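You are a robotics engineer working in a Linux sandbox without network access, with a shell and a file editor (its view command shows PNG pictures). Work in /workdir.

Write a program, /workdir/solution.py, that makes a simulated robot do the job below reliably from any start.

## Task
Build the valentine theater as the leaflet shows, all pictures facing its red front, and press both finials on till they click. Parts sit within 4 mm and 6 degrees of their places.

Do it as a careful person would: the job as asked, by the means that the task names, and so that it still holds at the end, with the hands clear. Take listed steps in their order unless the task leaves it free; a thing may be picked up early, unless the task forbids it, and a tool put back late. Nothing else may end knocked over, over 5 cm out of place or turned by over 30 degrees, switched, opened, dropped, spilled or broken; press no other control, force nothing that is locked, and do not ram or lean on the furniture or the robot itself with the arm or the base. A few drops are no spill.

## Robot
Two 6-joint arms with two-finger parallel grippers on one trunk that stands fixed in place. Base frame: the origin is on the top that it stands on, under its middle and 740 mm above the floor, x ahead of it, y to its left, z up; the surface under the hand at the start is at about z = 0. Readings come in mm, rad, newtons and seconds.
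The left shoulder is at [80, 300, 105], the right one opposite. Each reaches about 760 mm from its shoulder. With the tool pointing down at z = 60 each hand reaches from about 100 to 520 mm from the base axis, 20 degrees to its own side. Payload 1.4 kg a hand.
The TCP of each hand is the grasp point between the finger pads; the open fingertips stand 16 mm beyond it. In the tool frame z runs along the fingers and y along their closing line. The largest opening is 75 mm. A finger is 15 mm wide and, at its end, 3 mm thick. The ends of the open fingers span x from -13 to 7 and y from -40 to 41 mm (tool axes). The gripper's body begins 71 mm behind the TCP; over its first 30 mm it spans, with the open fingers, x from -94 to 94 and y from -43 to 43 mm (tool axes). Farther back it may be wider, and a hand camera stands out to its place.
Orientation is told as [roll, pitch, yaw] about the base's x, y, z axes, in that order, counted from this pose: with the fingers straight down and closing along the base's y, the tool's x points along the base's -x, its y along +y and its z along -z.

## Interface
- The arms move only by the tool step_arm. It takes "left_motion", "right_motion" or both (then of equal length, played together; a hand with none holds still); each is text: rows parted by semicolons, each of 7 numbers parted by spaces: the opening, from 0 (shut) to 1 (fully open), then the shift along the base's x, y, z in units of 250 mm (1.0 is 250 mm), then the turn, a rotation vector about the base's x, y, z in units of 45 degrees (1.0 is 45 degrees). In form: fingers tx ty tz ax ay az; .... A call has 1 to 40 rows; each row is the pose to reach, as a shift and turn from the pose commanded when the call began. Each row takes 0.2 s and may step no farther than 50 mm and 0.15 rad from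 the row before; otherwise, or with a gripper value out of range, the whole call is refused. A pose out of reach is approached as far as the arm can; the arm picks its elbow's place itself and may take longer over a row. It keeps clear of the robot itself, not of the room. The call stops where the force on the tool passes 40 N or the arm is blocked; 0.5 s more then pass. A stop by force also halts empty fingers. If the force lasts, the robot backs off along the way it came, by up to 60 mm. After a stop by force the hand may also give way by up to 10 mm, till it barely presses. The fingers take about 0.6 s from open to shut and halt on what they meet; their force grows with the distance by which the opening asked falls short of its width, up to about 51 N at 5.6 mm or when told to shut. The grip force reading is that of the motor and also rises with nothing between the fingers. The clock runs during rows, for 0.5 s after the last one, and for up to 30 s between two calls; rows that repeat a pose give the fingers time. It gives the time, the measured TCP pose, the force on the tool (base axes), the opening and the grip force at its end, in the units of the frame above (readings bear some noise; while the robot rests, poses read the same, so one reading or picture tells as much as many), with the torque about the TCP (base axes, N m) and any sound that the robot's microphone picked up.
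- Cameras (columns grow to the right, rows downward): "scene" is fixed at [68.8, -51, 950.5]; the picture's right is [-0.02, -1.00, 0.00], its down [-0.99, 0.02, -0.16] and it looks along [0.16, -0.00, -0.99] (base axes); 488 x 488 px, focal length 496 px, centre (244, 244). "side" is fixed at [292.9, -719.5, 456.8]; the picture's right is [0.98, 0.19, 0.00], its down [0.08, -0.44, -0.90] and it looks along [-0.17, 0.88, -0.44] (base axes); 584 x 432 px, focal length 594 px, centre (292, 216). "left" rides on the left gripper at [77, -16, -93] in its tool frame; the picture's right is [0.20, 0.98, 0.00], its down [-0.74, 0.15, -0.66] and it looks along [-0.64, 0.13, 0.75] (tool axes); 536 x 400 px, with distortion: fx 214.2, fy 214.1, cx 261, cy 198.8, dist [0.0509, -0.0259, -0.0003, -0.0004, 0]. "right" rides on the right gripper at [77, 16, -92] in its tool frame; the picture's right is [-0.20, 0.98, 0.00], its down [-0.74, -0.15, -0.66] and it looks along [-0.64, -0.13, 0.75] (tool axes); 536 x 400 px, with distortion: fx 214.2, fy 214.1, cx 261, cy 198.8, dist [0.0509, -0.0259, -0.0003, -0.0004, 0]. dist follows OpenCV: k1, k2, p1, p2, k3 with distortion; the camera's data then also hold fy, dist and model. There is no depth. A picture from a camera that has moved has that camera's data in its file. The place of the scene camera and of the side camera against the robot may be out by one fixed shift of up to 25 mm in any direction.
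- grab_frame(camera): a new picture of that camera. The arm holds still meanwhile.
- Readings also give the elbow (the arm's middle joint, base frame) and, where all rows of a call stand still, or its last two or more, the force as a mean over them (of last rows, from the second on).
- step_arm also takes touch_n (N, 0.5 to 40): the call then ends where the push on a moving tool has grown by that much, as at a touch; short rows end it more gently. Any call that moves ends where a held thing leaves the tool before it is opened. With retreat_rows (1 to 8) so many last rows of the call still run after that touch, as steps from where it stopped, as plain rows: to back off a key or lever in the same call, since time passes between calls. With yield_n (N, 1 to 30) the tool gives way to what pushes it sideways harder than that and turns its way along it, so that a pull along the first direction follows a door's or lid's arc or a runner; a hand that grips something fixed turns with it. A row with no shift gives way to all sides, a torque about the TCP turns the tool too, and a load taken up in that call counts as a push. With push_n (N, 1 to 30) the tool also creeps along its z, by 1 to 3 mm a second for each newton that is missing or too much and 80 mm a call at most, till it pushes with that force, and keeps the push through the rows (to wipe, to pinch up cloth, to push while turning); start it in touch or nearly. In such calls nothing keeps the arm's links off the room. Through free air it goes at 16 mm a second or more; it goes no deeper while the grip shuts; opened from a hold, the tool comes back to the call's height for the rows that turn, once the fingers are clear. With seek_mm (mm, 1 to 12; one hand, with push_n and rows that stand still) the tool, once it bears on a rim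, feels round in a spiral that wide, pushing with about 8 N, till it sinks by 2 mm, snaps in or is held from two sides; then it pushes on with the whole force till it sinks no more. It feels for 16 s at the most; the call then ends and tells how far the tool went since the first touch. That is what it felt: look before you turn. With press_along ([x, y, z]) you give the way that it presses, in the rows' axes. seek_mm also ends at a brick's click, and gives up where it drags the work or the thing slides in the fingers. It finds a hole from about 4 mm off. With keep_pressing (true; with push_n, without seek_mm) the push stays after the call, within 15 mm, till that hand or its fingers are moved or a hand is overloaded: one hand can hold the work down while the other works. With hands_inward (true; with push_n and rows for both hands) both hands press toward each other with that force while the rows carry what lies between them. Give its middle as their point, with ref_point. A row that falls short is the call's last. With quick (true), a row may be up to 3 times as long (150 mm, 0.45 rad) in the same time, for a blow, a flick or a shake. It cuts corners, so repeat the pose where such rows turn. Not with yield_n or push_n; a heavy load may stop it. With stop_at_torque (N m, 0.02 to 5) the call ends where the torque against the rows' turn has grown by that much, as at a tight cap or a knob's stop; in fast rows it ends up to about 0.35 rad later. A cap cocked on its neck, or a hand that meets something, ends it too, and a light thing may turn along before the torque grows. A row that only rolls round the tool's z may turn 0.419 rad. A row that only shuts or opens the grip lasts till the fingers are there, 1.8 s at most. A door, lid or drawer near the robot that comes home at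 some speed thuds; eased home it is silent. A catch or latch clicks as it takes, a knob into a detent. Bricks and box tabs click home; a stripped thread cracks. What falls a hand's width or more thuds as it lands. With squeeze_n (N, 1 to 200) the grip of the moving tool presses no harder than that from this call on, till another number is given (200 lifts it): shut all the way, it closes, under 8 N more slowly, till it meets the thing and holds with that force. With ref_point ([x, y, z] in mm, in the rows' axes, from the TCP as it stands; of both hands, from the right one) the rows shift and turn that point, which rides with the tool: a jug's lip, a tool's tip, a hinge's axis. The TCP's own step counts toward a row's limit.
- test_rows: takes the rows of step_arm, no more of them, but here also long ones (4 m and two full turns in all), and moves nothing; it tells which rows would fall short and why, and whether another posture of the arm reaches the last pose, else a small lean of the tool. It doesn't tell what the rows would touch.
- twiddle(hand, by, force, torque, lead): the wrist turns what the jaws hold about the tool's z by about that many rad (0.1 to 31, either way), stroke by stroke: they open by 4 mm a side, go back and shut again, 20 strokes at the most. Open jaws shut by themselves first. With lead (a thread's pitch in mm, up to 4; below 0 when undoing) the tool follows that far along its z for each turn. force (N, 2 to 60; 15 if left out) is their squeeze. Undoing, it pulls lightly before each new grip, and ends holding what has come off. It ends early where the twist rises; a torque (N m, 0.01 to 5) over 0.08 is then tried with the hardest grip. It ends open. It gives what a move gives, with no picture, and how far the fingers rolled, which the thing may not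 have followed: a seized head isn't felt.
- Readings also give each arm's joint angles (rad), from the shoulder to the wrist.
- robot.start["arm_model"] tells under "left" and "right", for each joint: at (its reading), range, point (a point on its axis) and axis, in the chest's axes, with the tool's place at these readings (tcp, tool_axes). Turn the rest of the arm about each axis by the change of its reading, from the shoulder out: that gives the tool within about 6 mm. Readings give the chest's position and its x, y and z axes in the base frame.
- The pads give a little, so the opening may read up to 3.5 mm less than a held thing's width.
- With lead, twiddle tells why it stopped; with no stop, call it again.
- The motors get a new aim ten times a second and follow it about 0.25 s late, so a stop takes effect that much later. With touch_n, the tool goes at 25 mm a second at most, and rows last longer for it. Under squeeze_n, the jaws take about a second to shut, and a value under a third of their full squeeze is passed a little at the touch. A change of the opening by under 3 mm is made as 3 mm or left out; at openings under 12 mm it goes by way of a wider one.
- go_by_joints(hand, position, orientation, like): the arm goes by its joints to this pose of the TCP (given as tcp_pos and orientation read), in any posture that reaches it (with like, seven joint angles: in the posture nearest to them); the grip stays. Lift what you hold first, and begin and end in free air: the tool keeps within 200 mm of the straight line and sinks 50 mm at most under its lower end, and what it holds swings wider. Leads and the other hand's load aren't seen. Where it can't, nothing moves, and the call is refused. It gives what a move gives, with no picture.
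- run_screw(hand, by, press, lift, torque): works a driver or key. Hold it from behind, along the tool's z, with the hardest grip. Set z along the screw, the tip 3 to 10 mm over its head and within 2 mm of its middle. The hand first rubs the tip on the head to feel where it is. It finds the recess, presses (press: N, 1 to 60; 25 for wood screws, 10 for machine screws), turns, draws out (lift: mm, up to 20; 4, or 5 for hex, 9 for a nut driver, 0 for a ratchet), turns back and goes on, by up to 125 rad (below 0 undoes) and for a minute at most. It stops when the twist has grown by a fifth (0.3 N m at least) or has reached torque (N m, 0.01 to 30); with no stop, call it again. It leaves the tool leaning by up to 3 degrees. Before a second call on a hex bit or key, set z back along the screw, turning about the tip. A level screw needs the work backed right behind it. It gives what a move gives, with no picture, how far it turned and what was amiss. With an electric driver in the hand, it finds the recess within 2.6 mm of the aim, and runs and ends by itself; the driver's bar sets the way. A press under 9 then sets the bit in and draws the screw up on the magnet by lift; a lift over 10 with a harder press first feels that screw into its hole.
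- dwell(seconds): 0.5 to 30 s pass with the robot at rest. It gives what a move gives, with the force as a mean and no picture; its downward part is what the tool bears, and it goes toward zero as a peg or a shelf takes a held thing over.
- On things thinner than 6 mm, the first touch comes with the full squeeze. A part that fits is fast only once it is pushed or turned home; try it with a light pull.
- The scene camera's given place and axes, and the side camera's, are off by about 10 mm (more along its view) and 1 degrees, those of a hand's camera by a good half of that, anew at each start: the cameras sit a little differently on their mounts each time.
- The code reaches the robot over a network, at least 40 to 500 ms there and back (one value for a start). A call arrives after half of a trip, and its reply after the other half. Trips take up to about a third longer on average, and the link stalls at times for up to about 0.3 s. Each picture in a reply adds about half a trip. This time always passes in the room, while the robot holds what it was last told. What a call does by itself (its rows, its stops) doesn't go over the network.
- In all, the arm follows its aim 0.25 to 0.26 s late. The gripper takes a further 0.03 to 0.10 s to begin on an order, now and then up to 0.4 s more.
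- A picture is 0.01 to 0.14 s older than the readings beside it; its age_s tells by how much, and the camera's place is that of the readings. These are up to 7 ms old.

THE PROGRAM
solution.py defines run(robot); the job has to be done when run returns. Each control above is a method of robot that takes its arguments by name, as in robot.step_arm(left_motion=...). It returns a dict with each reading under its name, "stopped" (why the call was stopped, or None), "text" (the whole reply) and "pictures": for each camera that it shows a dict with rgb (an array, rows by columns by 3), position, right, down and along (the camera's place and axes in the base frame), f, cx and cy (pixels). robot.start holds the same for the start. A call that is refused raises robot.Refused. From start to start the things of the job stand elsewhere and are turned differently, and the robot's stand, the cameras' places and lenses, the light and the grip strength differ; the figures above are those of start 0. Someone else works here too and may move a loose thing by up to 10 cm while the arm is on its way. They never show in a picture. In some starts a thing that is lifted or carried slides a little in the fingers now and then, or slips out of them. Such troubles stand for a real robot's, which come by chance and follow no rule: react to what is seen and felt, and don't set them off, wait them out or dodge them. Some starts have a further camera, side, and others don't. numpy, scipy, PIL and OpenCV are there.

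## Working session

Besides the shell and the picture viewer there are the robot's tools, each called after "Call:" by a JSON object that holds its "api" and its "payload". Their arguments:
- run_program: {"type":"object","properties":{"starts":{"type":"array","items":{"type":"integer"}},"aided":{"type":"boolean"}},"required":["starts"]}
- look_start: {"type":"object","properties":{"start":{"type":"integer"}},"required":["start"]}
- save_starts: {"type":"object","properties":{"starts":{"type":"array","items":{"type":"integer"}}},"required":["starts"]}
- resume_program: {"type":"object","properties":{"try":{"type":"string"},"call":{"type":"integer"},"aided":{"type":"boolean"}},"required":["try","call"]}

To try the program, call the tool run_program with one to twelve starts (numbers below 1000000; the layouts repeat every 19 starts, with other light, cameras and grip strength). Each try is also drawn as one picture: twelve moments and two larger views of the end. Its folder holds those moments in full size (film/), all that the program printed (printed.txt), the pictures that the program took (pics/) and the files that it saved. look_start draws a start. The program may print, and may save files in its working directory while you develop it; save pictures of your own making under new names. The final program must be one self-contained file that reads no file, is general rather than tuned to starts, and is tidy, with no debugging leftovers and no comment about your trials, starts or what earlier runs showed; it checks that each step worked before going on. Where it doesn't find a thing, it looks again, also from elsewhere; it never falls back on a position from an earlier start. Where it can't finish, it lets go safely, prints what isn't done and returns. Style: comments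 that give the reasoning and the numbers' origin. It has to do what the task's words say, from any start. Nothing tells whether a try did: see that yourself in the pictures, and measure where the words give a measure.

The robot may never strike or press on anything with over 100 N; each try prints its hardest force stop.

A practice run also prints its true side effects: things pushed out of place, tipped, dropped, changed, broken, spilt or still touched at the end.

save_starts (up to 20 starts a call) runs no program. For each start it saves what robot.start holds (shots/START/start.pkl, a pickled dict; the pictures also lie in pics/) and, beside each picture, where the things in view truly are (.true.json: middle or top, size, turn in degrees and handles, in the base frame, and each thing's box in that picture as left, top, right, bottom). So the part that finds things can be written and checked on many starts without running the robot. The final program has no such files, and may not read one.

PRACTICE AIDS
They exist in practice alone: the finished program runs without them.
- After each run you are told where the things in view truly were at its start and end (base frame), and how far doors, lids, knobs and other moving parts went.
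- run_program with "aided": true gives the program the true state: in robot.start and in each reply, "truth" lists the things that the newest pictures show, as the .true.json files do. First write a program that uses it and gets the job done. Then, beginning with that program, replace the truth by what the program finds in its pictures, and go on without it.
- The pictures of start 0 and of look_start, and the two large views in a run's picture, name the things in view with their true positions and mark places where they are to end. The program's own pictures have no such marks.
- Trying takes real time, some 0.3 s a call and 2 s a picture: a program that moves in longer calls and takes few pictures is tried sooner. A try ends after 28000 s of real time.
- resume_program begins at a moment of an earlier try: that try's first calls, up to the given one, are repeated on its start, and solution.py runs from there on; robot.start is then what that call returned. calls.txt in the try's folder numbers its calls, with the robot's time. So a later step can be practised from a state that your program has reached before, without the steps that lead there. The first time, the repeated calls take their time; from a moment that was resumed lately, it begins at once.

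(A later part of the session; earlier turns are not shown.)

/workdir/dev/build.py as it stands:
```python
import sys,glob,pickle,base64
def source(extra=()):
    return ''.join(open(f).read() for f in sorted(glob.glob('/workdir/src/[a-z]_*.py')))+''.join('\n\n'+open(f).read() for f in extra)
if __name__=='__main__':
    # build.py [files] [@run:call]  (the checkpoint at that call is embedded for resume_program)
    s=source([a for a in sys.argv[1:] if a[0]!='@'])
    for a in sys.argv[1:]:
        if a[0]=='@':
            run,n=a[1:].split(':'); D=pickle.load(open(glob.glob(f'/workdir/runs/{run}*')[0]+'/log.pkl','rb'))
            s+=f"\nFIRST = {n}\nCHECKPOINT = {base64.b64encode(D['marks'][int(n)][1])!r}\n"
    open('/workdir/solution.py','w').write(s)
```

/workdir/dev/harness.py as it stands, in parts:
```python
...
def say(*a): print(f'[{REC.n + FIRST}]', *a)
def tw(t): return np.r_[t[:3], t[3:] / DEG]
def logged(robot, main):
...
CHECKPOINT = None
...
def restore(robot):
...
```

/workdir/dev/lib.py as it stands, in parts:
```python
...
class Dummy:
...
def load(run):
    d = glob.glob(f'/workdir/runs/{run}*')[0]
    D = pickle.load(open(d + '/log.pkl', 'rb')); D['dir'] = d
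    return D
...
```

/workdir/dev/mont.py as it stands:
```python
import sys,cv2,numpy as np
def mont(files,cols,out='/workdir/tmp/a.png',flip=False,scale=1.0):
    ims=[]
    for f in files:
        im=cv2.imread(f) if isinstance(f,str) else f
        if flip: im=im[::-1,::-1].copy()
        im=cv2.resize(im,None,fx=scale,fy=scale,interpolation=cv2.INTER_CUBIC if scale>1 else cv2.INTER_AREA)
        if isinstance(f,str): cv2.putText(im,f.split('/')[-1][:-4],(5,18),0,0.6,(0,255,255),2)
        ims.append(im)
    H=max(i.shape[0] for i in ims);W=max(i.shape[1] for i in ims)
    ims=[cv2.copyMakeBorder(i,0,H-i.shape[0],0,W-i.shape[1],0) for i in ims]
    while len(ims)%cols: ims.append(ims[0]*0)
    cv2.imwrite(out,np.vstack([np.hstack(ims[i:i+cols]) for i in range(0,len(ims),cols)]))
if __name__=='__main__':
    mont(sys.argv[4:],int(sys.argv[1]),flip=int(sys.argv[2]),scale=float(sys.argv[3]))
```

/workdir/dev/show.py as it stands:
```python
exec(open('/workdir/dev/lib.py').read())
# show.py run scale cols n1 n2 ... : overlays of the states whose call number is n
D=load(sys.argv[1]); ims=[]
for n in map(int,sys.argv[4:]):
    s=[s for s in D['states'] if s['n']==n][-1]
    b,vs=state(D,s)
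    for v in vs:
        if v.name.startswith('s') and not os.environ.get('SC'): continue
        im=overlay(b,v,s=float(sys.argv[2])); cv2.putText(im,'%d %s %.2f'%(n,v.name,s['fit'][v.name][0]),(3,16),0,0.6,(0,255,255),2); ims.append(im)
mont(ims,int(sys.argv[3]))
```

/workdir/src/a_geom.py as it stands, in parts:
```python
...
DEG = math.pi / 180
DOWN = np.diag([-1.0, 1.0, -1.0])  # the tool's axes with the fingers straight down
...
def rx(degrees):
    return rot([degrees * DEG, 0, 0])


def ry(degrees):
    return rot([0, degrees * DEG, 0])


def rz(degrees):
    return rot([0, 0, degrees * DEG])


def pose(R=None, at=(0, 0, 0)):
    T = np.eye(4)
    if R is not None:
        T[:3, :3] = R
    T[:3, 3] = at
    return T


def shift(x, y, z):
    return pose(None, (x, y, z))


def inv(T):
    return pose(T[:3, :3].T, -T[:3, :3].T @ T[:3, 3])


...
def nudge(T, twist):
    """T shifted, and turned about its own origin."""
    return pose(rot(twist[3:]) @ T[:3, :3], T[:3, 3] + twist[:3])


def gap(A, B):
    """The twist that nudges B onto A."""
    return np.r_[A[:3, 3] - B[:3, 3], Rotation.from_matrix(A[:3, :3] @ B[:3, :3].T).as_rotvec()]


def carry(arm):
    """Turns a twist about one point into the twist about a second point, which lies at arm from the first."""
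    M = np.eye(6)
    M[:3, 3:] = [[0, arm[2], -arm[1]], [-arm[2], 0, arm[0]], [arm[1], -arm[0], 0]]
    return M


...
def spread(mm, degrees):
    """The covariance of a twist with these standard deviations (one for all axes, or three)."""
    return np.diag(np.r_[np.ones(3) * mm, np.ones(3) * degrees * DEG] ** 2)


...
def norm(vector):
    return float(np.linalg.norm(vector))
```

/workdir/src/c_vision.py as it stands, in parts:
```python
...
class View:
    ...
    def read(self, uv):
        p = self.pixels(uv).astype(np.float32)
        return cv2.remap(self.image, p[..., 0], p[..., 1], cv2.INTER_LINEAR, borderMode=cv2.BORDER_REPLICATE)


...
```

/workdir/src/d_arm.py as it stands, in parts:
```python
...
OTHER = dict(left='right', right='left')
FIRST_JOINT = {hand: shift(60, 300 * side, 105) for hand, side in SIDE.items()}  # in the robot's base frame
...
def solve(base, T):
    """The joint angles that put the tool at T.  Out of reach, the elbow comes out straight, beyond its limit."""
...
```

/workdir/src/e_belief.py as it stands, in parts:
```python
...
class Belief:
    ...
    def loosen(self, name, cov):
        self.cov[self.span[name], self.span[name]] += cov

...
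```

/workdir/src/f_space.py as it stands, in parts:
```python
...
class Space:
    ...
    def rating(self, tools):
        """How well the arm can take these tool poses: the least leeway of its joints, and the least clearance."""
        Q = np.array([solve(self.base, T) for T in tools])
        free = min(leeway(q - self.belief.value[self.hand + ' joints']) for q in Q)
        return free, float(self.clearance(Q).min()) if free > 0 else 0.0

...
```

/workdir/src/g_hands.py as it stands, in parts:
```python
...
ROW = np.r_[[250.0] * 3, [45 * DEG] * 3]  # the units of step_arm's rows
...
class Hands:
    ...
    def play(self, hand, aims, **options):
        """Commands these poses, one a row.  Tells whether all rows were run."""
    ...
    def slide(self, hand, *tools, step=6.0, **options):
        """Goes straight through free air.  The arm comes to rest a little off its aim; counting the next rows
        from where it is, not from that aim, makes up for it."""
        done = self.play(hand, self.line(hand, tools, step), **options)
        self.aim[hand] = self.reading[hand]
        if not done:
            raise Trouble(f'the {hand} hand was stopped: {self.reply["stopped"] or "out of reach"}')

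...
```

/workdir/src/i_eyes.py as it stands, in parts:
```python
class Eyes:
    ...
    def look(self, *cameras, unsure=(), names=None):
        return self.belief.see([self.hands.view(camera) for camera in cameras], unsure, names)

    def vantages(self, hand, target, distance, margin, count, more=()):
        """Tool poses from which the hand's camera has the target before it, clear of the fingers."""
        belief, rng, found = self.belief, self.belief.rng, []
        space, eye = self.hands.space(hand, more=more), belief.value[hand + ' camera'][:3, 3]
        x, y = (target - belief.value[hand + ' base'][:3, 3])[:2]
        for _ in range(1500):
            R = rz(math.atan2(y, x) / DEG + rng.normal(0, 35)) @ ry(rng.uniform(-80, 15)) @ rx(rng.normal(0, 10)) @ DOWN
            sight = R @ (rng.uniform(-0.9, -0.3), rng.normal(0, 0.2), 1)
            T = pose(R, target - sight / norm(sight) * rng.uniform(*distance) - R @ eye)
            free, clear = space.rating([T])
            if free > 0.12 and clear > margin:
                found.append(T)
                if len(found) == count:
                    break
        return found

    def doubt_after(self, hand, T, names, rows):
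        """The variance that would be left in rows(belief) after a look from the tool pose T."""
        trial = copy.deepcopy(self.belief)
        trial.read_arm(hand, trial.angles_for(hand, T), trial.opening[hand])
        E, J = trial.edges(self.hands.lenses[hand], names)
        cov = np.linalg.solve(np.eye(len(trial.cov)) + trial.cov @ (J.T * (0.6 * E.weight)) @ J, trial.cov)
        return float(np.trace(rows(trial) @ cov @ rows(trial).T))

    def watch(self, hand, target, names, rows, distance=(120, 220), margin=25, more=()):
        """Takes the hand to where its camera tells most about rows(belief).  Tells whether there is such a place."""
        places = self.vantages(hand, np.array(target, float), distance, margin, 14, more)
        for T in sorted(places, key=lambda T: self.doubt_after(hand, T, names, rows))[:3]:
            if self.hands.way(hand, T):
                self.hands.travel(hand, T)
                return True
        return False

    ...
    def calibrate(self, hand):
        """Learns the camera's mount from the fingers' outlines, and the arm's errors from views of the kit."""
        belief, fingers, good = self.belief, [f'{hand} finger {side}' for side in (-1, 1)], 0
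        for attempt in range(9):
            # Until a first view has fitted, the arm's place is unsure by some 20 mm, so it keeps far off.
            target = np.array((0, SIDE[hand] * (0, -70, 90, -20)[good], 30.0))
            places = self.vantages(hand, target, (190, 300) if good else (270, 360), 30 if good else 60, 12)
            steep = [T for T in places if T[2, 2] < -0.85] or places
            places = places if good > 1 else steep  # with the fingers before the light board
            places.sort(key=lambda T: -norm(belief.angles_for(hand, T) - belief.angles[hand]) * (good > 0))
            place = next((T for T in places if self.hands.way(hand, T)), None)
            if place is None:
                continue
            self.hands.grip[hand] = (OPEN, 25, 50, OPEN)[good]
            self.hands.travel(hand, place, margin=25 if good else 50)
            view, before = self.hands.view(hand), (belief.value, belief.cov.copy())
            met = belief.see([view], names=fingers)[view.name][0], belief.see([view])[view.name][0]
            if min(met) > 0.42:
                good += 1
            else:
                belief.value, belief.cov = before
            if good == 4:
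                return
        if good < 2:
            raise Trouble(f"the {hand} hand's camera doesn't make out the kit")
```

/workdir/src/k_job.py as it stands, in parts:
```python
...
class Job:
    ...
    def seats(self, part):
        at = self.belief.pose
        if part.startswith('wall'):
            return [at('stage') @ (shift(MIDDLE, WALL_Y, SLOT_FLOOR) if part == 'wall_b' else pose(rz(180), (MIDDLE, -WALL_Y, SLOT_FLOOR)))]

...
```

View /workdir/tmp/a.png

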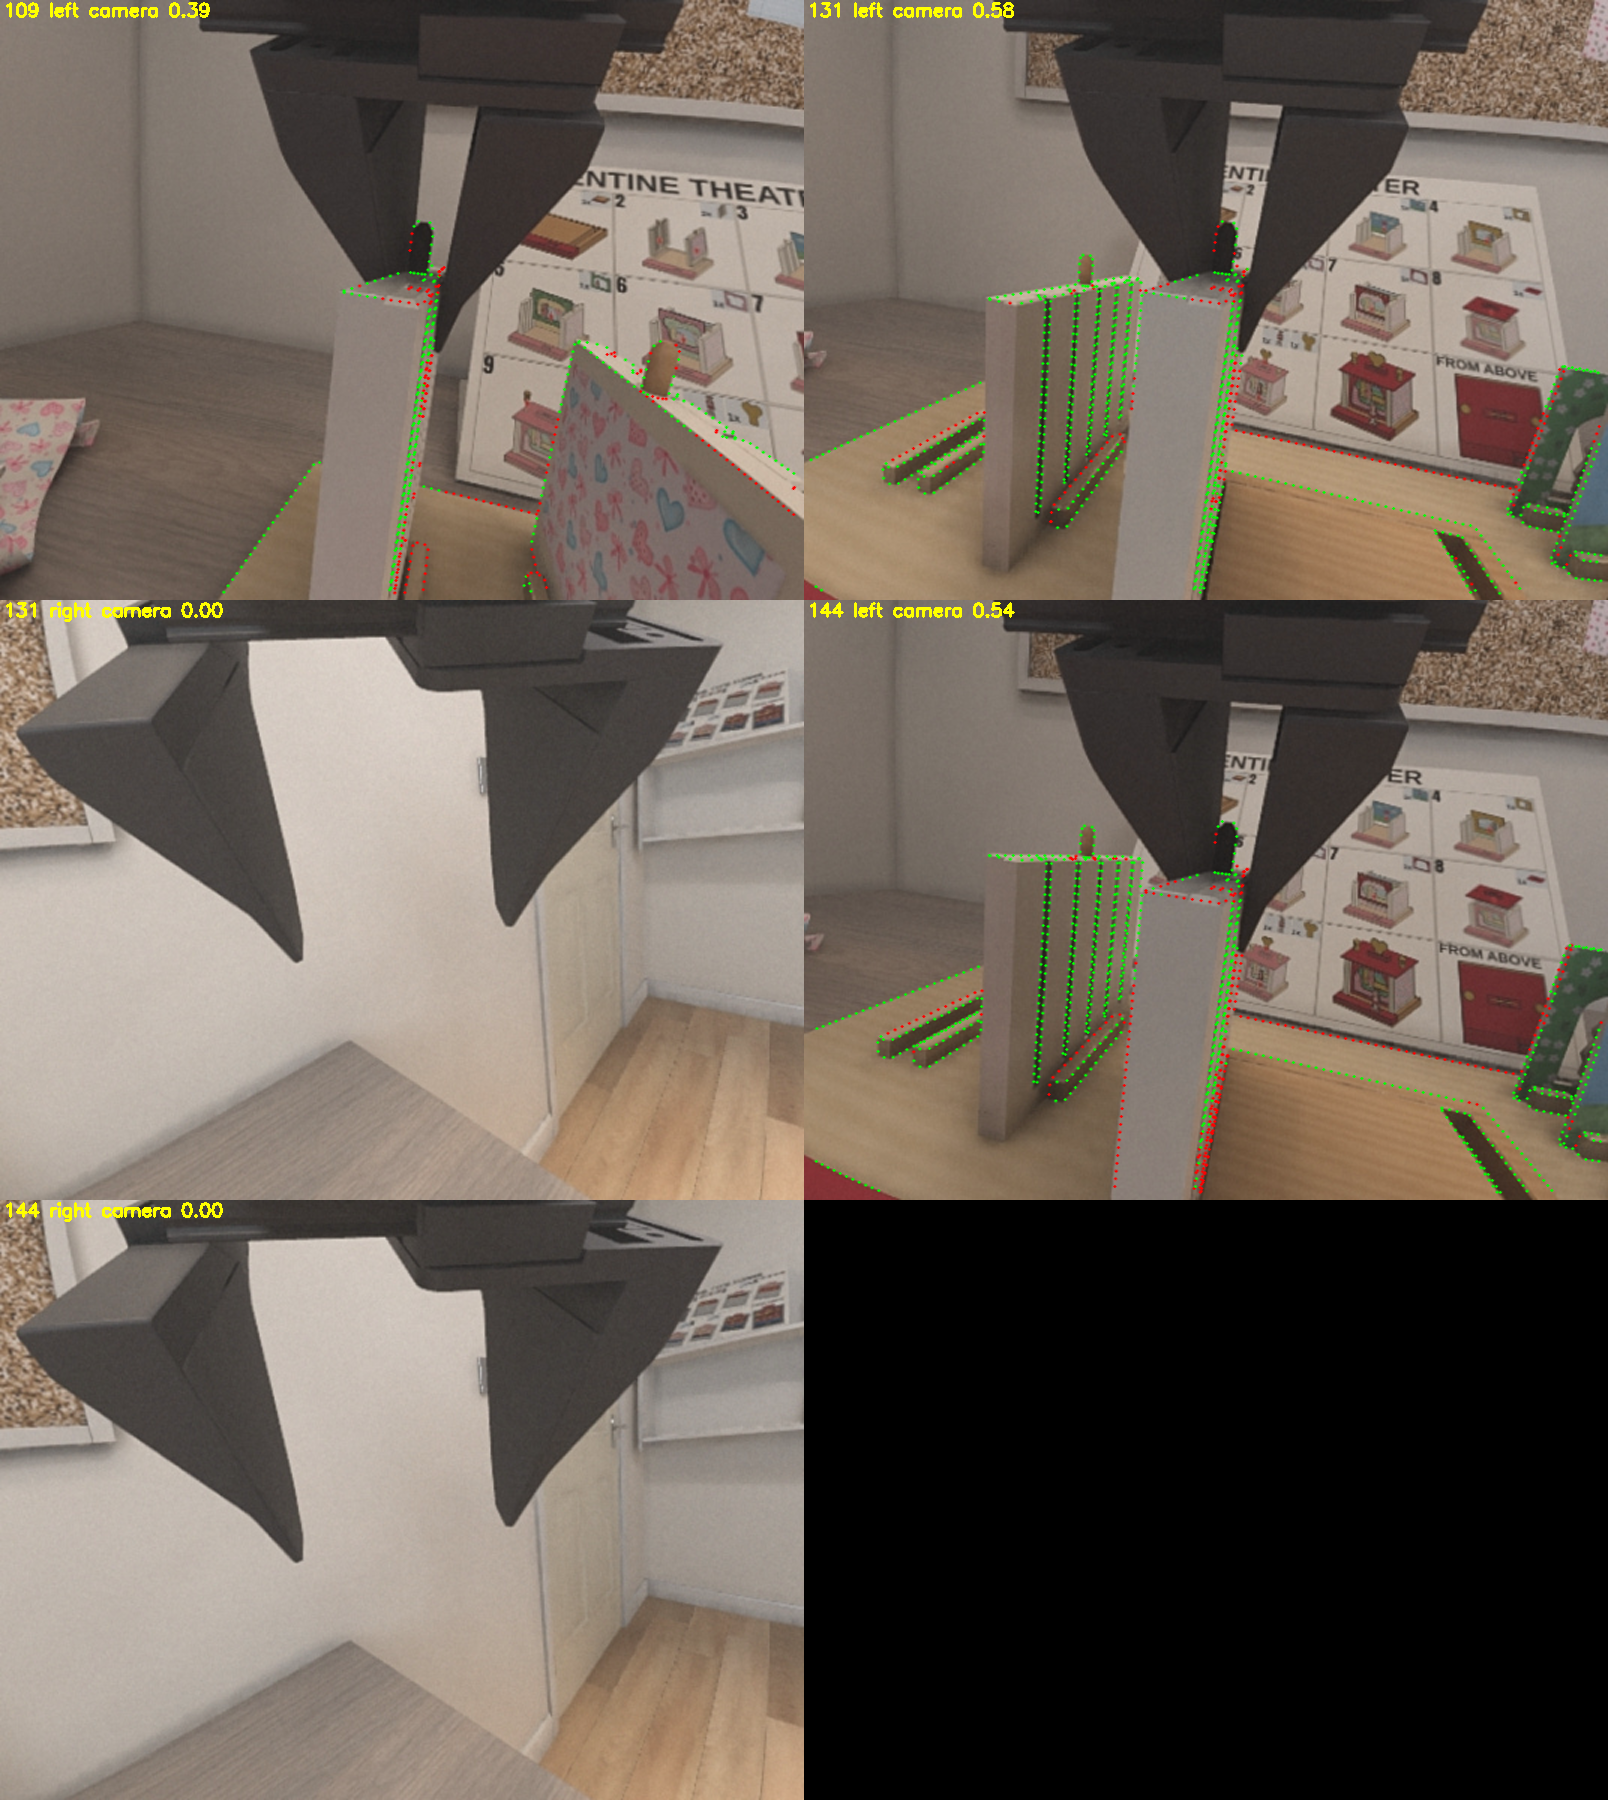

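```bash
cd /workdir; cat >> dev/lib.py <<'EOF'
def job_at(D, n):
    import zlib, base64
    g = dict(globals()); exec(open('/workdir/dev/harness.py').read().split('FIRST = 0')[1], g)
    g.update(zlib=zlib, base64=base64, CHECKPOINT=base64.b64encode(D['marks'][n][1]))
    return g['restore'](Dummy({}))
EOF
cat > dev/t22.py <<'EOF'
exec(open('/workdir/dev/lib.py').read())
D=load('006'); h='left'
# track the commanded pose from the start
def rd(r): return pose(Rotation.from_euler('xyz', r[h + '_orientation']).as_matrix() @ DOWN, r[h + '_tcp_pos'])
cmd=rd(D['start']); last=None
for n,(name,kw,r) in enumerate(D['log'],1):
    if name=='step_arm' and h+'_motion' in kw:
        row=np.array(kw[h+'_motion'].split(';')[-1].split(),float)[1:]*ROW
        cmd=nudge(cmd,row); qc=solve(FIRST_JOINT[h],cmd); q=solve(FIRST_JOINT[h],rd(r))
        if last is not None and (n<72 or n>110): print(n,'dcmd',(1000*(qc-last[0])).round(1),'dq',(1000*(q-last[1])).round(1),'lag',(1000*(qc-q)).round(1))
        last=qc,q
print(D['log'][139][2]['text'])
EOF
python3 dev/t22.py
```

```text
3 dcmd [-921.6  -11.1  275.2  274.   -36.8  -19. ] dq [-924.2   -6.3  266.4  276.9  -41.   -26.8] lag [ 0.1 -2.   2.9 -0.3 -2.8  4.8]
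5 dcmd [ -271.5   610.5  -565.5    38.   -195.9 -1331.3] dq [ -270.5   607.2  -559.3    33.2  -195.3 -1320.2] lag [-1.   1.3 -3.4  4.6 -3.4 -6.3]
7 dcmd [ 764.1 -623.5  831.2 -173.3  441.6 1575.4] dq [ 759.3 -615.9  821.4 -164.5  431.3 1563.4] lag [ 3.8 -6.3  6.4 -4.3  6.9  5.7]
9 dcmd [-664.8  149.9  -29.2 -428.9 -414.  -726.2] dq [-656.8  143.1  -25.6 -425.4 -402.  -717.9] lag [-4.3  0.5  2.8 -7.7 -5.1 -2.7]
11 dcmd [1727.  -235.7 -390.1  357.7  205.   532.4] dq [1725.1 -235.5 -383.7  347.6  200.9  532.4] lag [-2.3  0.3 -3.7  2.4 -1.  -2.7]
23 dcmd [-1472.5    82.7   276.   -160.6  -493.6  -737.3] dq [-1472.4    82.3   275.1  -158.4  -489.6  -739.7] lag [-2.5  0.7 -2.9  0.2 -5.  -0.2]
24 dcmd [ 2.8  2.1 -1.6 -1.9  1.4  2.8] dq [ 0.   1.8 -0.1 -0.2 -1.5 -0.7] lag [ 0.3  1.  -4.3 -1.5 -2.1  3.3]
25 dcmd [ 2.8  2.1 -1.6 -1.9  1.4  2.8] dq [ 2.7  5.3 -6.5  1.3 -0.2 -0.3] lag [ 0.5 -2.1  0.5 -4.7 -0.6  6.5]
26 dcmd [ 2.8  2.1 -1.6 -1.9  1.4  2.8] dq [ 1.1  0.8 -0.2 -1.1  0.5  1.1] lag [ 2.2 -0.8 -0.9 -5.5  0.3  8.2]
27 dcmd [-1.4 -1.1  0.8  0.9 -0.7 -1.4] dq [-0.4  0.7 -0.7  1.2 -1.1 -2.4] lag [ 1.2 -2.5  0.7 -5.7  0.7  9.1]
28 dcmd [-1.4 -1.1  0.8  0.9 -0.7 -1.4] dq [ 0.4 -0.7  0.7 -1.2  1.1  2.4] lag [-0.6 -2.9  0.7 -3.6 -1.1  5.4]
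29 dcmd [-1.4 -1.1  0.8  0.9 -0.7 -1.4] dq [-1.9 -1.3  0.4  0.3  0.6 -1.1] lag [-0.2 -2.6  1.1 -3.  -2.4  5.1]
30 dcmd [-1.4 -1.1  0.8  0.9 -0.7 -1.4] dq [ 0.2 -0.3  0.4 -0.6  0.6  1.2] lag [-1.8 -3.4  1.5 -1.5 -3.7  2.5]
31 dcmd [-1.4 -1.1  0.8  0.9 -0.7 -1.4] dq [-3.  -0.8  0.4  1.7 -1.5 -3. ] lag [-0.2 -3.7  1.9 -2.3 -2.9  4.1]
32 dcmd [-1.4 -1.1  0.8  0.9 -0.7 -1.4] dq [0. 0. 0. 0. 0. 0.] lag [-1.6 -4.7  2.7 -1.3 -3.6  2.7]
33 dcmd [-2.9 -2.1  1.6  1.9 -1.4 -2.8] dq [-3.4 -1.1  1.2  0.6 -0.7 -1.4] lag [-1.  -5.7  3.   0.  -4.3  1.3]
34 dcmd [ 1.4  1.  -0.8 -1.   0.7  1.4] dq [0. 0. 0. 0. 0. 0.] lag [ 0.4 -4.6  2.2 -0.9 -3.6  2.7]
35 dcmd [ 1.4  1.1 -0.8 -1.   0.7  1.4] dq [ 0.1 -0.6  1.9  0.1 -1.4 -0.6] lag [ 1.7 -3.  -0.5 -2.  -1.5  4.7]
36 dcmd [ 2.5 -3.1  2.7 -0.8  1.2  2.5] dq [ 2.3 -1.8  1.   1.1 -0.4 -0.7] lag [ 2.  -4.3  1.2 -3.9  0.1  8. ]
37 dcmd [ 2.5 -3.1  2.7 -0.8  1.2  2.5] dq [ 3.8 -3.8  1.1  0.4  2.4  2.5] lag [ 0.7 -3.6  2.9 -5.2 -1.   8. ]
38 dcmd [ 2.6 -3.1  2.7 -0.8  1.3  2.5] dq [ 0.1 -1.7  3.2 -0.1 -1.5 -0.6] lag [ 3.2 -4.9  2.3 -5.9  1.7 11.2]
39 dcmd [-1.3  1.5 -1.4  0.4 -0.6 -1.3] dq [0. 0. 0. 0. 0. 0.] lag [ 1.9 -3.4  1.  -5.5  1.1  9.9]
40 dcmd [-1.3  1.5 -1.4  0.4 -0.6 -1.3] dq [ 2.1 -0.8 -2.  -2.3  2.2  5.6] lag [-1.4 -1.   1.6 -2.8 -1.7  3.1]
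41 dcmd [-1.3  1.5 -1.4  0.4 -0.6 -1.3] dq [-2.4 -0.1  0.1  0.3 -0.2  1.9] lag [-0.3  0.7  0.2 -2.7 -2.1 -0.1]
42 dcmd [-1.3  1.5 -1.4  0.4 -0.6 -1.3] dq [0. 0. 0. 0. 0. 0.] lag [-1.6  2.2 -1.2 -2.3 -2.7 -1.4]
43 dcmd [-1.3  1.5 -1.4  0.4 -0.6 -1.3] dq [-3.   1.7 -0.7 -0.  -1.  -1.9] lag [ 0.1  2.1 -1.8 -1.9 -2.4 -0.7]
44 dcmd [-1.3  1.6 -1.4  0.4 -0.6 -1.3] dq [ 1.   3.  -2.3 -1.2  2.1  2.6] lag [-2.2  0.7 -0.9 -0.2 -5.2 -4.5]
45 dcmd [-2.5  3.1 -2.8  0.8 -1.2 -2.5] dq [-2.3  1.1 -1.4  1.8  0.  -1.7] lag [-2.4  2.7 -2.3 -1.1 -6.4 -5.3]
46 dcmd [ 1.3 -1.6  1.4 -0.4  0.6  1.2] dq [ 1.7  0.5  1.3 -2.6  0.8  1.7] lag [-2.8  0.7 -2.3  1.  -6.6 -5.7]
47 dcmd [ 1.3 -1.6  1.4 -0.4  0.6  1.3] dq [ 0.   0.1 -0.5  0.4  0.   0. ] lag [-1.5 -0.9 -0.4  0.2 -6.  -4.5]
48 dcmd [ 0.   0.7 -4.6  3.9  0.   0. ] dq [-1.6 -0.5 -0.5  0.5 -2.6 -1.8] lag [ 0.1  0.3 -4.5  3.6 -3.4 -2.7]
49 dcmd [ 0.   0.7 -4.7  3.9  0.   0. ] dq [ 1.8  0.1 -7.1  3.6  0.4  0.7] lag [-1.7  0.9 -2.1  3.9 -3.8 -3.4]
50 dcmd [ 0.   0.8 -4.7  3.9  0.   0. ] dq [ 0.   0.1 -0.5  0.4  0.   0. ] lag [-1.7  1.6 -6.3  7.4 -3.8 -3.4]
51 dcmd [ 0.  -0.4  2.3 -2.   0.   0. ] dq [0. 0. 0. 0. 0. 0.] lag [-1.7  1.2 -4.   5.5 -3.8 -3.4]
52 dcmd [ 0.  -0.4  2.3 -2.   0.   0. ] dq [0. 0. 0. 0. 0. 0.] lag [-1.7  0.9 -1.6  3.5 -3.8 -3.4]
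53 dcmd [ 0.  -0.4  2.3 -2.   0.   0. ] dq [ 0.   0.1 -0.5  0.4  0.   0. ] lag [-1.7  0.4  1.2  1.2 -3.8 -3.4]
54 dcmd [ 0.  -0.4  2.3 -2.   0.   0. ] dq [ 1.3  0.   4.7 -0.5  1.9  0.5] lag [-3.   0.  -1.2 -0.3 -5.7 -3.9]
55 dcmd [ 0.  -0.4  2.3 -2.   0.   0. ] dq [0. 0. 0. 0. 0. 0.] lag [-3.  -0.3  1.1 -2.2 -5.7 -3.9]
56 dcmd [ 0.  -0.4  2.3 -2.   0.   0. ] dq [-1.9 -1.4  4.2 -1.3 -1.5 -0.6] lag [-1.   0.7 -0.7 -2.8 -4.2 -3.3]
57 dcmd [ 0.  -0.7  4.6 -3.9  0.   0. ] dq [ 2.2  0.4  4.6 -7.   0.5  0.3] lag [-3.2 -0.4 -0.8  0.3 -4.7 -3.5]
58 dcmd [ 0.   0.4 -2.3  2.   0.   0. ] dq [-3.6  0.1 -3.   2.5 -1.1 -1.8] lag [ 0.4 -0.2 -0.1 -0.2 -3.5 -1.8]
59 dcmd [ 0.   0.4 -2.3  2.   0.   0. ] dq [-0.3  0.3 -0.3  0.1 -0.1 -0.3] lag [ 0.6 -0.1 -2.1  1.7 -3.4 -1.5]
60 dcmd [ -6.8  11.2 -11.3  13.4 -13.4  -0.5] dq [ -4.5   7.8 -10.7  10.1 -10.5   2.3] lag [-1.8  3.2 -2.7  5.  -6.3 -4.3]
61 dcmd [ -6.7  11.2 -11.2  13.5 -13.2  -0.6] dq [ -9.7  12.  -10.6  12.3 -18.6  -4.3] lag [ 1.2  2.4 -3.4  6.2 -0.9 -0.7]
62 dcmd [ -6.6  11.3 -11.2  13.6 -13.1  -0.8] dq [ -1.3  13.7 -15.6  18.2  -6.   -0.4] lag [-4.1  0.   1.   1.6 -8.  -1.1]
63 dcmd [ 3.3 -5.7  5.6 -6.8  6.5  0.4] dq [-1.1 -0.8  0.9  1.2 -1.2 -1.5] lag [ 0.2 -4.8  5.7 -6.4 -0.2  0.8]
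64 dcmd [ 3.3 -5.6  5.6 -6.8  6.6  0.4] dq [  2.4  -8.2   8.9 -10.9   4.5  -0.9] lag [ 1.2 -2.2  2.4 -2.3  1.9  2.1]
65 dcmd [ 3.3 -5.6  5.6 -6.8  6.6  0.3] dq [ 3.9 -5.2  4.4 -5.4  6.3  2.2] lag [ 0.6 -2.6  3.6 -3.7  2.2  0.2]
66 dcmd [ 3.4 -5.6  5.6 -6.7  6.6  0.3] dq [ 0.5 -0.6  5.  -4.   2.7 -2.8] lag [ 3.5 -7.7  4.2 -6.4  6.2  3.3]
67 dcmd [ 3.4 -5.6  5.6 -6.7  6.7  0.3] dq [  3.4 -14.   14.8 -16.    7.7   0.7] lag [ 3.5  0.7 -5.   2.8  5.1  2.9]
68 dcmd [ 3.4 -5.6  5.6 -6.7  6.7  0.2] dq [ 2.9 -2.4 -1.2  2.1  4.6 -0.1] lag [ 4.  -2.4  1.8 -6.   7.3  3.2]
69 dcmd [  6.9 -11.1  11.3 -13.4  13.5   0.3] dq [  9.7  -9.    8.3 -12.   20.3   1.8] lag [ 1.2 -4.6  4.7 -7.4  0.5  1.7]
70 dcmd [-3.5  5.5 -5.6  6.7 -6.8 -0.1] dq [-1.   0.7 -0.4  0.8 -1.2 -1.3] lag [-1.3  0.2 -0.5 -1.5 -5.1  2.8]
71 dcmd [-3.5  5.6 -5.6  6.7 -6.7 -0.2] dq [-2.9  3.5 -2.2  0.3 -4.6  2.4] lag [-1.8  2.3 -3.9  4.8 -7.2  0.3]
114 dcmd [ -2.8  -2.1  46.4 -39.8  -1.7  -9.8] dq [ -1.8  -2.3  46.9 -36.   -1.   -8.5] lag [ 0.1 -2.8 -0.5 -7.8 -4.3 -0.2]
115 dcmd [-0.7  0.4 -0.5 -4.1 -0.5 -1. ] dq [ 0.1 -0.4  0.1 -0.7  1.   2.1] lag [ -0.7  -2.   -1.  -11.2  -5.7  -3.3]
116 dcmd [-0.8  0.8 -0.5 -3.4 -1.5 -3.1] dq [-2.9  2.5 -2.4 -4.2 -3.5 -8. ] lag [  1.4  -3.7   0.8 -10.5  -3.7   1.6]
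117 dcmd [ 2.1 -1.7  1.8  0.8  2.1  5. ] dq [ 2.5 -1.1 -0.7 -0.3  2.2  4.5] lag [ 1.  -4.3  3.4 -9.4 -3.8  2.1]
120 dcmd [ 1.2 -1.7  2.8  1.2  0.7  2.1] dq [-0.3 -4.2  7.4 -0.5 -2.7 -0.8] lag [ 2.6 -1.8 -1.3 -7.7 -0.4  5. ]
121 dcmd [ 1.4  2.5 -4.6  1.7  3.4  2.8] dq [ 0.1  0.  -1.  -0.6  1.6  0.9] lag [ 3.9  0.6 -4.9 -5.4  1.4  6.9]
122 dcmd [ 1.4  2.5 -3.6  2.3  1.8  2. ] dq [-0.3  0.3 -0.3  0.1 -0.1 -0.3] lag [ 5.5  2.8 -8.3 -3.1  3.3  9.1]
123 dcmd [ 1.5  2.2 -3.4  2.2  1.9  2.2] dq [ 9.1  3.7 -7.5  0.  11.4 17.3] lag [-2.2  1.3 -4.1 -0.9 -6.2 -6. ]
126 dcmd [ -3.8  -2.6   6.2   0.7  -9.  -14. ] dq [ -5.9  -0.4   6.3   0.7  -9.7 -13.1] lag [-0.1 -0.9 -4.3 -1.  -5.5 -6.9]
127 dcmd [-0.5 -2.1 -0.2 -0.1  0.8 -1. ] dq [ 1.4 -0.4 -3.   2.3  2.6  0.1] lag [-2.  -2.6 -1.5 -3.3 -7.4 -7.9]
128 dcmd [-1.3 -1.7  2.8 -2.3 -1.9 -1. ] dq [-3.  -0.7  1.1 -0.2 -3.2 -3.2] lag [-0.3 -3.7  0.2 -5.4 -6.1 -5.8]
129 dcmd [ 1.  -1.   1.7 -2.1  1.4  2.1] dq [ 0.6  0.2 -0.1 -0.1  1.4  1.2] lag [ 0.1 -4.9  2.  -7.5 -6.1 -4.9]
132 dcmd [ 0.   0.1  7.9 -7.9  0.   0. ] dq [-1.5  0.6  6.  -4.3 -2.2 -2.2] lag [  1.6  -5.4   3.8 -11.1  -3.9  -2.7]
133 dcmd [ 0.   0.1  7.8 -8.   0.   0. ] dq [ 1.1 -0.2  8.2 -9.1  1.  -0.2] lag [ 0.5 -5.1  3.5 -9.9 -5.  -2.5]
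134 dcmd [ 0.   0.2  7.8 -8.   0.   0. ] dq [-3.2  0.1  7.  -9.1 -2.5 -2.3] lag [ 3.8 -5.   4.2 -8.7 -2.5 -0.2]
135 dcmd [ 0.   0.3  7.7 -8.   0.   0. ] dq [ 2.3 -0.1  7.3 -7.3  0.1  0.3] lag [ 1.5 -4.6  4.7 -9.5 -2.6 -0.5]
136 dcmd [ 0.   0.3  7.7 -8.   0.   0. ] dq [ 0.   0.3  6.1 -6.4  0.   0. ] lag [  1.5  -4.5   6.2 -11.1  -2.6  -0.5]
137 dcmd [ 0.   0.4  7.6 -8.   0.   0. ] dq [-1.4 -0.1  9.1 -8.3 -0.7 -1.4] lag [  2.9  -4.    4.7 -10.7  -1.9   1. ]
138 dcmd [ 0.   0.5  7.6 -8.   0.   0. ] dq [ -0.9  -0.7   9.7 -10.8  -1.2  -1.4] lag [ 3.8 -2.9  2.5 -7.9 -0.7  2.4]
139 dcmd [ 0.   0.5  7.5 -8.   0.   0. ] dq [ 2.2  0.1  7.3 -8.4  1.   2.2] lag [ 1.7 -2.4  2.8 -7.6 -1.7  0.2]
140 dcmd [ 0.   0.6  7.5 -8.1  0.   0. ] dq [-0.8  0.9  6.3 -6.9 -0.4 -0.8] lag [ 2.5 -2.8  4.  -8.8 -1.3  1. ]
141 dcmd [ 0.   0.6  7.4 -8.1  0.   0. ] dq [ 0.7 -1.3  3.6 -2.4 -3.  -0.2] lag [  1.8  -0.9   7.8 -14.5   1.6   1.2]
142 dcmd [ 0.   0.7  7.4 -8.1  0.   0. ] dq [ 0.6 -3.1  5.6 -6.6 -0.4  1. ] lag [  1.2   3.    9.6 -16.    2.1   0.3]
time: 184.8
left_tcp_pos: [302.8, 102.4, 124.3]
left_orientation: [-0.004, -0.693, 0.002]
left_ft_force: [-1.9, -0.3, 4.2]
left_torque: [0.04, -0.02, 0.02]
left_gripper_width: 12.6
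left_grasp_force: 56.9
left_joint angles: [0.859, -0.176, 0.0, 2.065, 0.756, 2.073, 0.728]
left_elbow: [43.0, 320.0, 364.9]
right_tcp_pos: [305.2, -481.7, 282.0]
right_orientation: [-0.026, -0.7, -0.571]
right_ft_force: [0.2, -0.2, -0.1]
right_torque: [-0.03, -0.01, 0.0]
right_gripper_width: 75.1
right_grasp_force: 0.0
right_joint angles: [-0.642, -0.199, 0.0, 1.468, 1.173, 1.55, -0.054]
right_elbow: [33.9, -280.9, 364.0]
left joints allow a turn about the tool's z of: [2.967, -1.222]
chest position: [-0.0, -0.0, 105.1]
chest axes: [[1.0, 0.0, 0.0], [0.0, 1.0, 0.0], [0.0, 0.0, 1.0]]
```

```bash
cd /workdir; cat > dev/t23.py <<'EOF'
exec(open('/workdir/dev/lib.py').read())
D=load('006'); J=job_at(D,131); b=J.belief; H=J.hands
hand='right'; target=J.seats('wall_b')[0][:3,3]+(0,0,30)
space=H.space(hand); eye=b.value[hand+' camera'][:3,3]; rng=b.rng
x,y=(target-b.value[hand+' base'][:3,3])[:2]
rows=[]
t=time.time()
for _ in range(3000):
    a,ti,ro=rng.normal(0,40),rng.uniform(-90,15),rng.normal(0,15)
    R=rz(math.atan2(y,x)/DEG+a)@ry(ti)@rx(ro)@DOWN
    s=rng.uniform(-0.9,-0.1); sight=R@(s,rng.normal(0,0.3),1); d=rng.uniform(120,300)
    T=pose(R,target-sight/norm(sight)*d-R@eye)
    rows.append((a,ti,ro,s,d,*space.rating([T]),*T[:3,3]))
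print(time.time()-t)
r=np.array(rows); ok=(r[:,5]>0.12)&(r[:,6]>25); print((r[:,5]>0.12).mean(),ok.mean()); print(np.percentile(r[ok],[0,10,50,90,100],axis=0))
EOF
python3 dev/t23.py
```

```text
0.6431524753570557
0.5696666666666667 0.016666666666666666
[[ -70.25  -61.43  -25.02   -0.86  164.      0.14   25.1  -113.05 -123.39   76.91]
 [ -43.9   -55.36  -16.37   -0.64  252.3     0.27   27.26  -82.26  -88.54  101.64]
 [   5.47  -41.94    4.29   -0.36  273.52    0.54   32.37   -4.16  -63.82  147.86]
 [  50.17  -22.73   25.61   -0.16  293.74    0.83   42.25   94.27  -43.49  170.25]
 [  80.72   11.89   38.45   -0.11  298.86    0.94   71.63  163.03  -14.86  196.97]]
```

```bash
cd /workdir; python3 - <<'EOF'
s=open('src/i_eyes.py').read()
a=s.index("    def vantages"); b=s.index("    def doubt_after")
s=s[:a]+'''    def vantages(self, hand, target, distances, margin, count, more=()):
        """Tool poses from which the hand's camera has the target before it, clear of the fingers, each at the
        first of these distances at which there is room."""
        belief, rng, found = self.belief, self.belief.rng, []
        space, eye = self.hands.space(hand, more=more), belief.value[hand + ' camera'][:3, 3]
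        x, y = (target - belief.value[hand + ' base'][:3, 3])[:2]
        for _ in range(600):
            R = rz(math.atan2(y, x) / DEG + rng.normal(0, 40)) @ ry(rng.uniform(-80, 15)) @ rx(rng.normal(0, 15)) @ DOWN
            sight = R @ (rng.uniform(-0.8, -0.15), rng.normal(0, 0.3), 1)
            for distance in distances:
                T = pose(R, target - sight / norm(sight) * distance - R @ eye)
                free, clear = space.rating([T])
                if free > 0.12 and clear > margin:
                    found.append(T)
                    break
            if len(found) == count:
                break
        return found

'''+s[b:]
s=s.replace("def watch(self, hand, target, names, rows, distance=(120, 220), margin=25, more=()):","def watch(self, hand, target, names, rows, more=()):")
s=s.replace("places = self.vantages(hand, np.array(target, float), distance, margin, 14, more)","places = self.vantages(hand, np.array(target, float), range(120, 330, 25), 22, 20, more)")
s=s.replace("(190, 300) if good else (270, 360)","(210, 260, 310) if good else (280, 320, 360)")
open('src/i_eyes.py','w').write(s)
EOF
cat > dev/exp5.py <<'EOF'
def main(robot):
    J = restore(robot); b, H = J.belief, J.hands; hand = 'left'
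    def rows(t): return (t.rows('wall_b') - carry(t.pose('wall_b')[:3, 3] - t.pose('stage')[:3, 3]) @ t.rows('stage')) * np.r_[1, 1, 0.3, 20, 60, 60][:, None]
    t0 = time.time()
    say(J.eyes.watch(OTHER[hand], J.seats('wall_b')[0][:3, 3] + (0, 0, 30), ['stage', 'wall_b'], rows), time.time() - t0)
    b.loosen('wall_b', spread(1, 0.5))
    f = J.eyes.look('left', 'right', unsure=['wall_b']); seat = J.seats('wall_b')[0]
    say(np.round(f['wall_b'], 2), 'off', tw(gap(b.pose('wall_b'), seat)), 'doubt', np.sqrt(np.diag(rows(b) @ b.cov @ rows(b).T)))
    for dx, dy, yaw in ((0, 0, 0), (0, 1, 0), (0, -1, 0), (0, 2, 0), (0, -2, 0), (1, 0, 0), (-1, 0, 0), (2, 0, 0), (-2, 0, 0), (3, 0, 0), (-3, 0, 0), (0, 0, 1), (0, 0, -1), (0, 0, 2), (0, 3, 0), (0, -3, 0)):
        goal = lambda z: shift(dx, dy, z) @ seat @ pose(rz(yaw)) @ inv(b.value['wall_b'])
        H.slide(hand, goal(21)); H.slide(hand, goal(18)); H.slide(hand, goal(16)); e0 = tw(gap(b.pose('wall_b'), seat))
        a0 = H.aim[hand].copy(); H.play(hand, [shift(0, 0, -d) @ a0 for d in (2, 4, 6, 8)])
        say((dx, dy, yaw), e0[[0, 1, 2, 5]], '->', tw(gap(b.pose('wall_b'), seat)), H.reply[hand + '_ft_force'])
        H.play(hand, [shift(0, 0, d) @ a0 for d in (-4, 0, 3)])
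    f = J.eyes.look('left', 'right', unsure=['wall_b']); say(np.round(f['wall_b'], 2), tw(gap(J.seats('wall_b')[0], seat)))
def run(robot): logged(robot, main)
EOF
python3 dev/build.py dev/harness.py dev/exp5.py @006:131
```

```text
(no output)
```

Call:
{"api": "resume_program", "payload": {"try": "006_start3", "call": 131}}

```text
start 3: the program ran to its end; ended at 276 s after 85 calls; force stops 0; side effects: th wall1 is still touched; picture: runs/007_start3/film.png
truly, at the start (base frame, mm): grooved side wall middle [367.0, 190.0, 76.0], turned -90.0 degrees; grooved side wall middle [367.0, 270.0, 76.0], turned -90.0 degrees; red scenery card middle [343.0, -155.0, 60.0], turned -90.0 degrees; pink scenery card middle [267.0, -155.0, 60.0], turned -90.0 degrees; green scenery card middle [419.0, -155.0, 60.0], turned -90.0 degrees; yellow scenery card middle [305.0, -155.0, 60.0], turned -90.0 degrees; blue scenery card middle [384.0, -155.0, 60.0], turned -90.0 degrees; theater roof middle [207.0, 240.0, 17.0], turned -90.0 degrees; gold heart crest middle [195.0, -222.0, 35.0], turned -90.0 degrees; cat actor figure middle [195.0, -148.0, 43.0], turned -90.0 degrees; gold finial middle [220.0, -85.0, 23.0], turned -90.0 degrees; gold finial middle [168.0, -85.0, 23.0], turned -90.0 degrees; tea towel middle [293.0, 477.0, 22.0], its own corners [[429.0, 491.0, 1.0], [309.0, 539.0, 1.0], [166.0, 393.0, 1.0], [273.0, 530.0, 30.0]], 20% lying open; theater stage middle [293.0, 40.0, 16.0], turned -90.0 degrees; theater board middle [295.0, 40.0, 10.0], turned -90.0 degrees; theater leaflet middle [565.0, 29.0, 133.0], turned -91.0 degrees
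truly, at the end (base frame, mm): grooved side wall middle [367.0, 190.0, 76.0], turned -90.0 degrees; grooved side wall middle [302.0, 102.0, 100.0], turned -90.0 degrees; red scenery card middle [343.0, -155.0, 60.0], turned -90.0 degrees; pink scenery card middle [267.0, -155.0, 60.0], turned -90.0 degrees; green scenery card middle [419.0, -155.0, 60.0], turned -90.0 degrees; yellow scenery card middle [305.0, -155.0, 60.0], turned -90.0 degrees; blue scenery card middle [384.0, -155.0, 60.0], turned -90.0 degrees; theater roof middle [207.0, 240.0, 17.0], turned -90.0 degrees; gold heart crest middle [195.0, -222.0, 35.0], turned -90.0 degrees; cat actor figure middle [195.0, -148.0, 43.0], turned -90.0 degrees; gold finial middle [220.0, -85.0, 23.0], turned -90.0 degrees; gold finial middle [168.0, -85.0, 23.0], turned -90.0 degrees; theater stage middle [294.0, 40.0, 16.0], turned -90.0 degrees; theater board middle [295.0, 40.0, 10.0], turned -90.0 degrees; theater leaflet middle [565.0, 29.0, 133.0], turned -91.0 degrees; tea towel middle [293.0, 477.0, 22.0], its own corners [[429.0, 491.0, 1.0], [309.0, 539.0, 1.0], [166.0, 393.0, 1.0], [273.0, 530.0, 30.0]], 20% lying open
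[132] True 7.786696195602417
[134] [  0.61 472.  ] off [-1.27  0.57 16.64  0.09  0.45 -0.16] doubt [0.17 0.18 0.04 0.04 0.13 0.14]
[138] (0, 0, 0) [-0.66 -0.06 16.46 -0.06] -> [-0.19 -0.06  8.48  0.09 -0.01 -0.05] [-1.3, -0.5, 0.3]
[143] (0, 1, 0) [ 0.01  1.84 16.22  0.11] -> [ 0.86  0.97 12.03 -0.05 -0.07  0.21] [-2.7, 0.6, 8.0]
[148] (0, -1, 0) [-0.27 -1.01 16.02 -0.18] -> [ 0.47 -0.27  8.83  0.17 -0.06 -0.16] [-0.5, -0.2, -0.7]
[153] (0, 2, 0) [-0.53  2.49 16.96 -0.06] -> [ 1.46  1.01 12.48 -0.36 -0.29  0.17] [-4.8, 0.3, 9.5]
[158] (0, -2, 0) [-0.3  -1.53 15.45  0.06] -> [ 0.15 -0.61  8.47  0.17 -0.3   0.02] [0.7, 0.4, -0.1]
[163] (1, 0, 0) [ 0.47  0.59 15.27  0.15] -> [ 1.9   1.37 11.71 -0.1  -0.58  0.35] [-4.3, 0.0, 10.8]
[168] (-1, 0, 0) [-1.12 -1.43 16.26 -0.04] -> [ 0.26 -0.45  8.19 -0.14 -0.41  0.1 ] [0.3, -0.5, -0.8]
[173] (2, 0, 0) [ 1.88  0.38 16.48 -0.04] -> [ 2.4   0.78 12.4  -0.01 -0.29 -0.12] [-6.2, 1.3, 12.0]
[178] (-2, 0, 0) [-3.43  0.3  15.86 -0.24] -> [ 1.6  -0.16 11.92 -0.09 -0.87 -0.18] [0.6, 0.3, 6.8]
[183] (3, 0, 0) [ 2.99  0.77 15.9  -0.22] -> [ 5.39 -0.36 10.12 -0.09 -0.69  0.  ] [-0.4, 0.2, 1.4]
[188] (-3, 0, 0) [-2.82 -0.79 16.47 -0.14] -> [-2.03 -0.56 10.99 -0.27 -0.41 -0.09] [-0.5, 0.1, 5.7]
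[193] (0, 0, 1) [ 1.62 -1.11 15.9   1.29] -> [ 2.56 -0.   10.82  0.17 -0.58  0.64] [0.0, -0.1, 4.7]
[198] (0, 0, -1) [ 0.14  0.3  15.48 -0.97] -> [ 2.14 -0.15 10.61 -0.36 -0.52 -0.17] [-0.8, -0.2, 5.1]
[203] (0, 0, 2) [ 1.23  0.52 17.52  2.27] -> [ 7.68 -2.06 13.5  -0.33 -1.52  2.28] [-0.6, 0.9, 7.6]
[208] (0, 3, 0) [ 2.27  2.13 17.52  0.26] -> [ 2.53 -0.23 10.61 -0.67 -0.35  0.24] [-0.3, -0.9, 5.0]
[213] (0, -3, 0) [-0.98 -1.48 16.26  0.15] -> [-0.88 -0.93 10.17  0.48 -0.01  0.15] [0.7, -0.6, 6.2]
[216] [  0.25 495.  ] [-0.02  0.03  0.01  0.    0.    0.01]
```

```bash
cd /workdir; python3 - <<'EOF'
s=open('dev/show.py').read()
s=s.replace("if s['n']==n]","if s['n']+D.get('first',0)==n]")
s=s.replace("if v.name.startswith('s') and not os.environ.get('SC'): continue","if v.name[0] not in os.environ.get('CAM','lr'): continue")
open('dev/show.py','w').write(s)
EOF
CAM=r python3 dev/show.py 007 1.5 2 134 216
```

```text
(no output)
```

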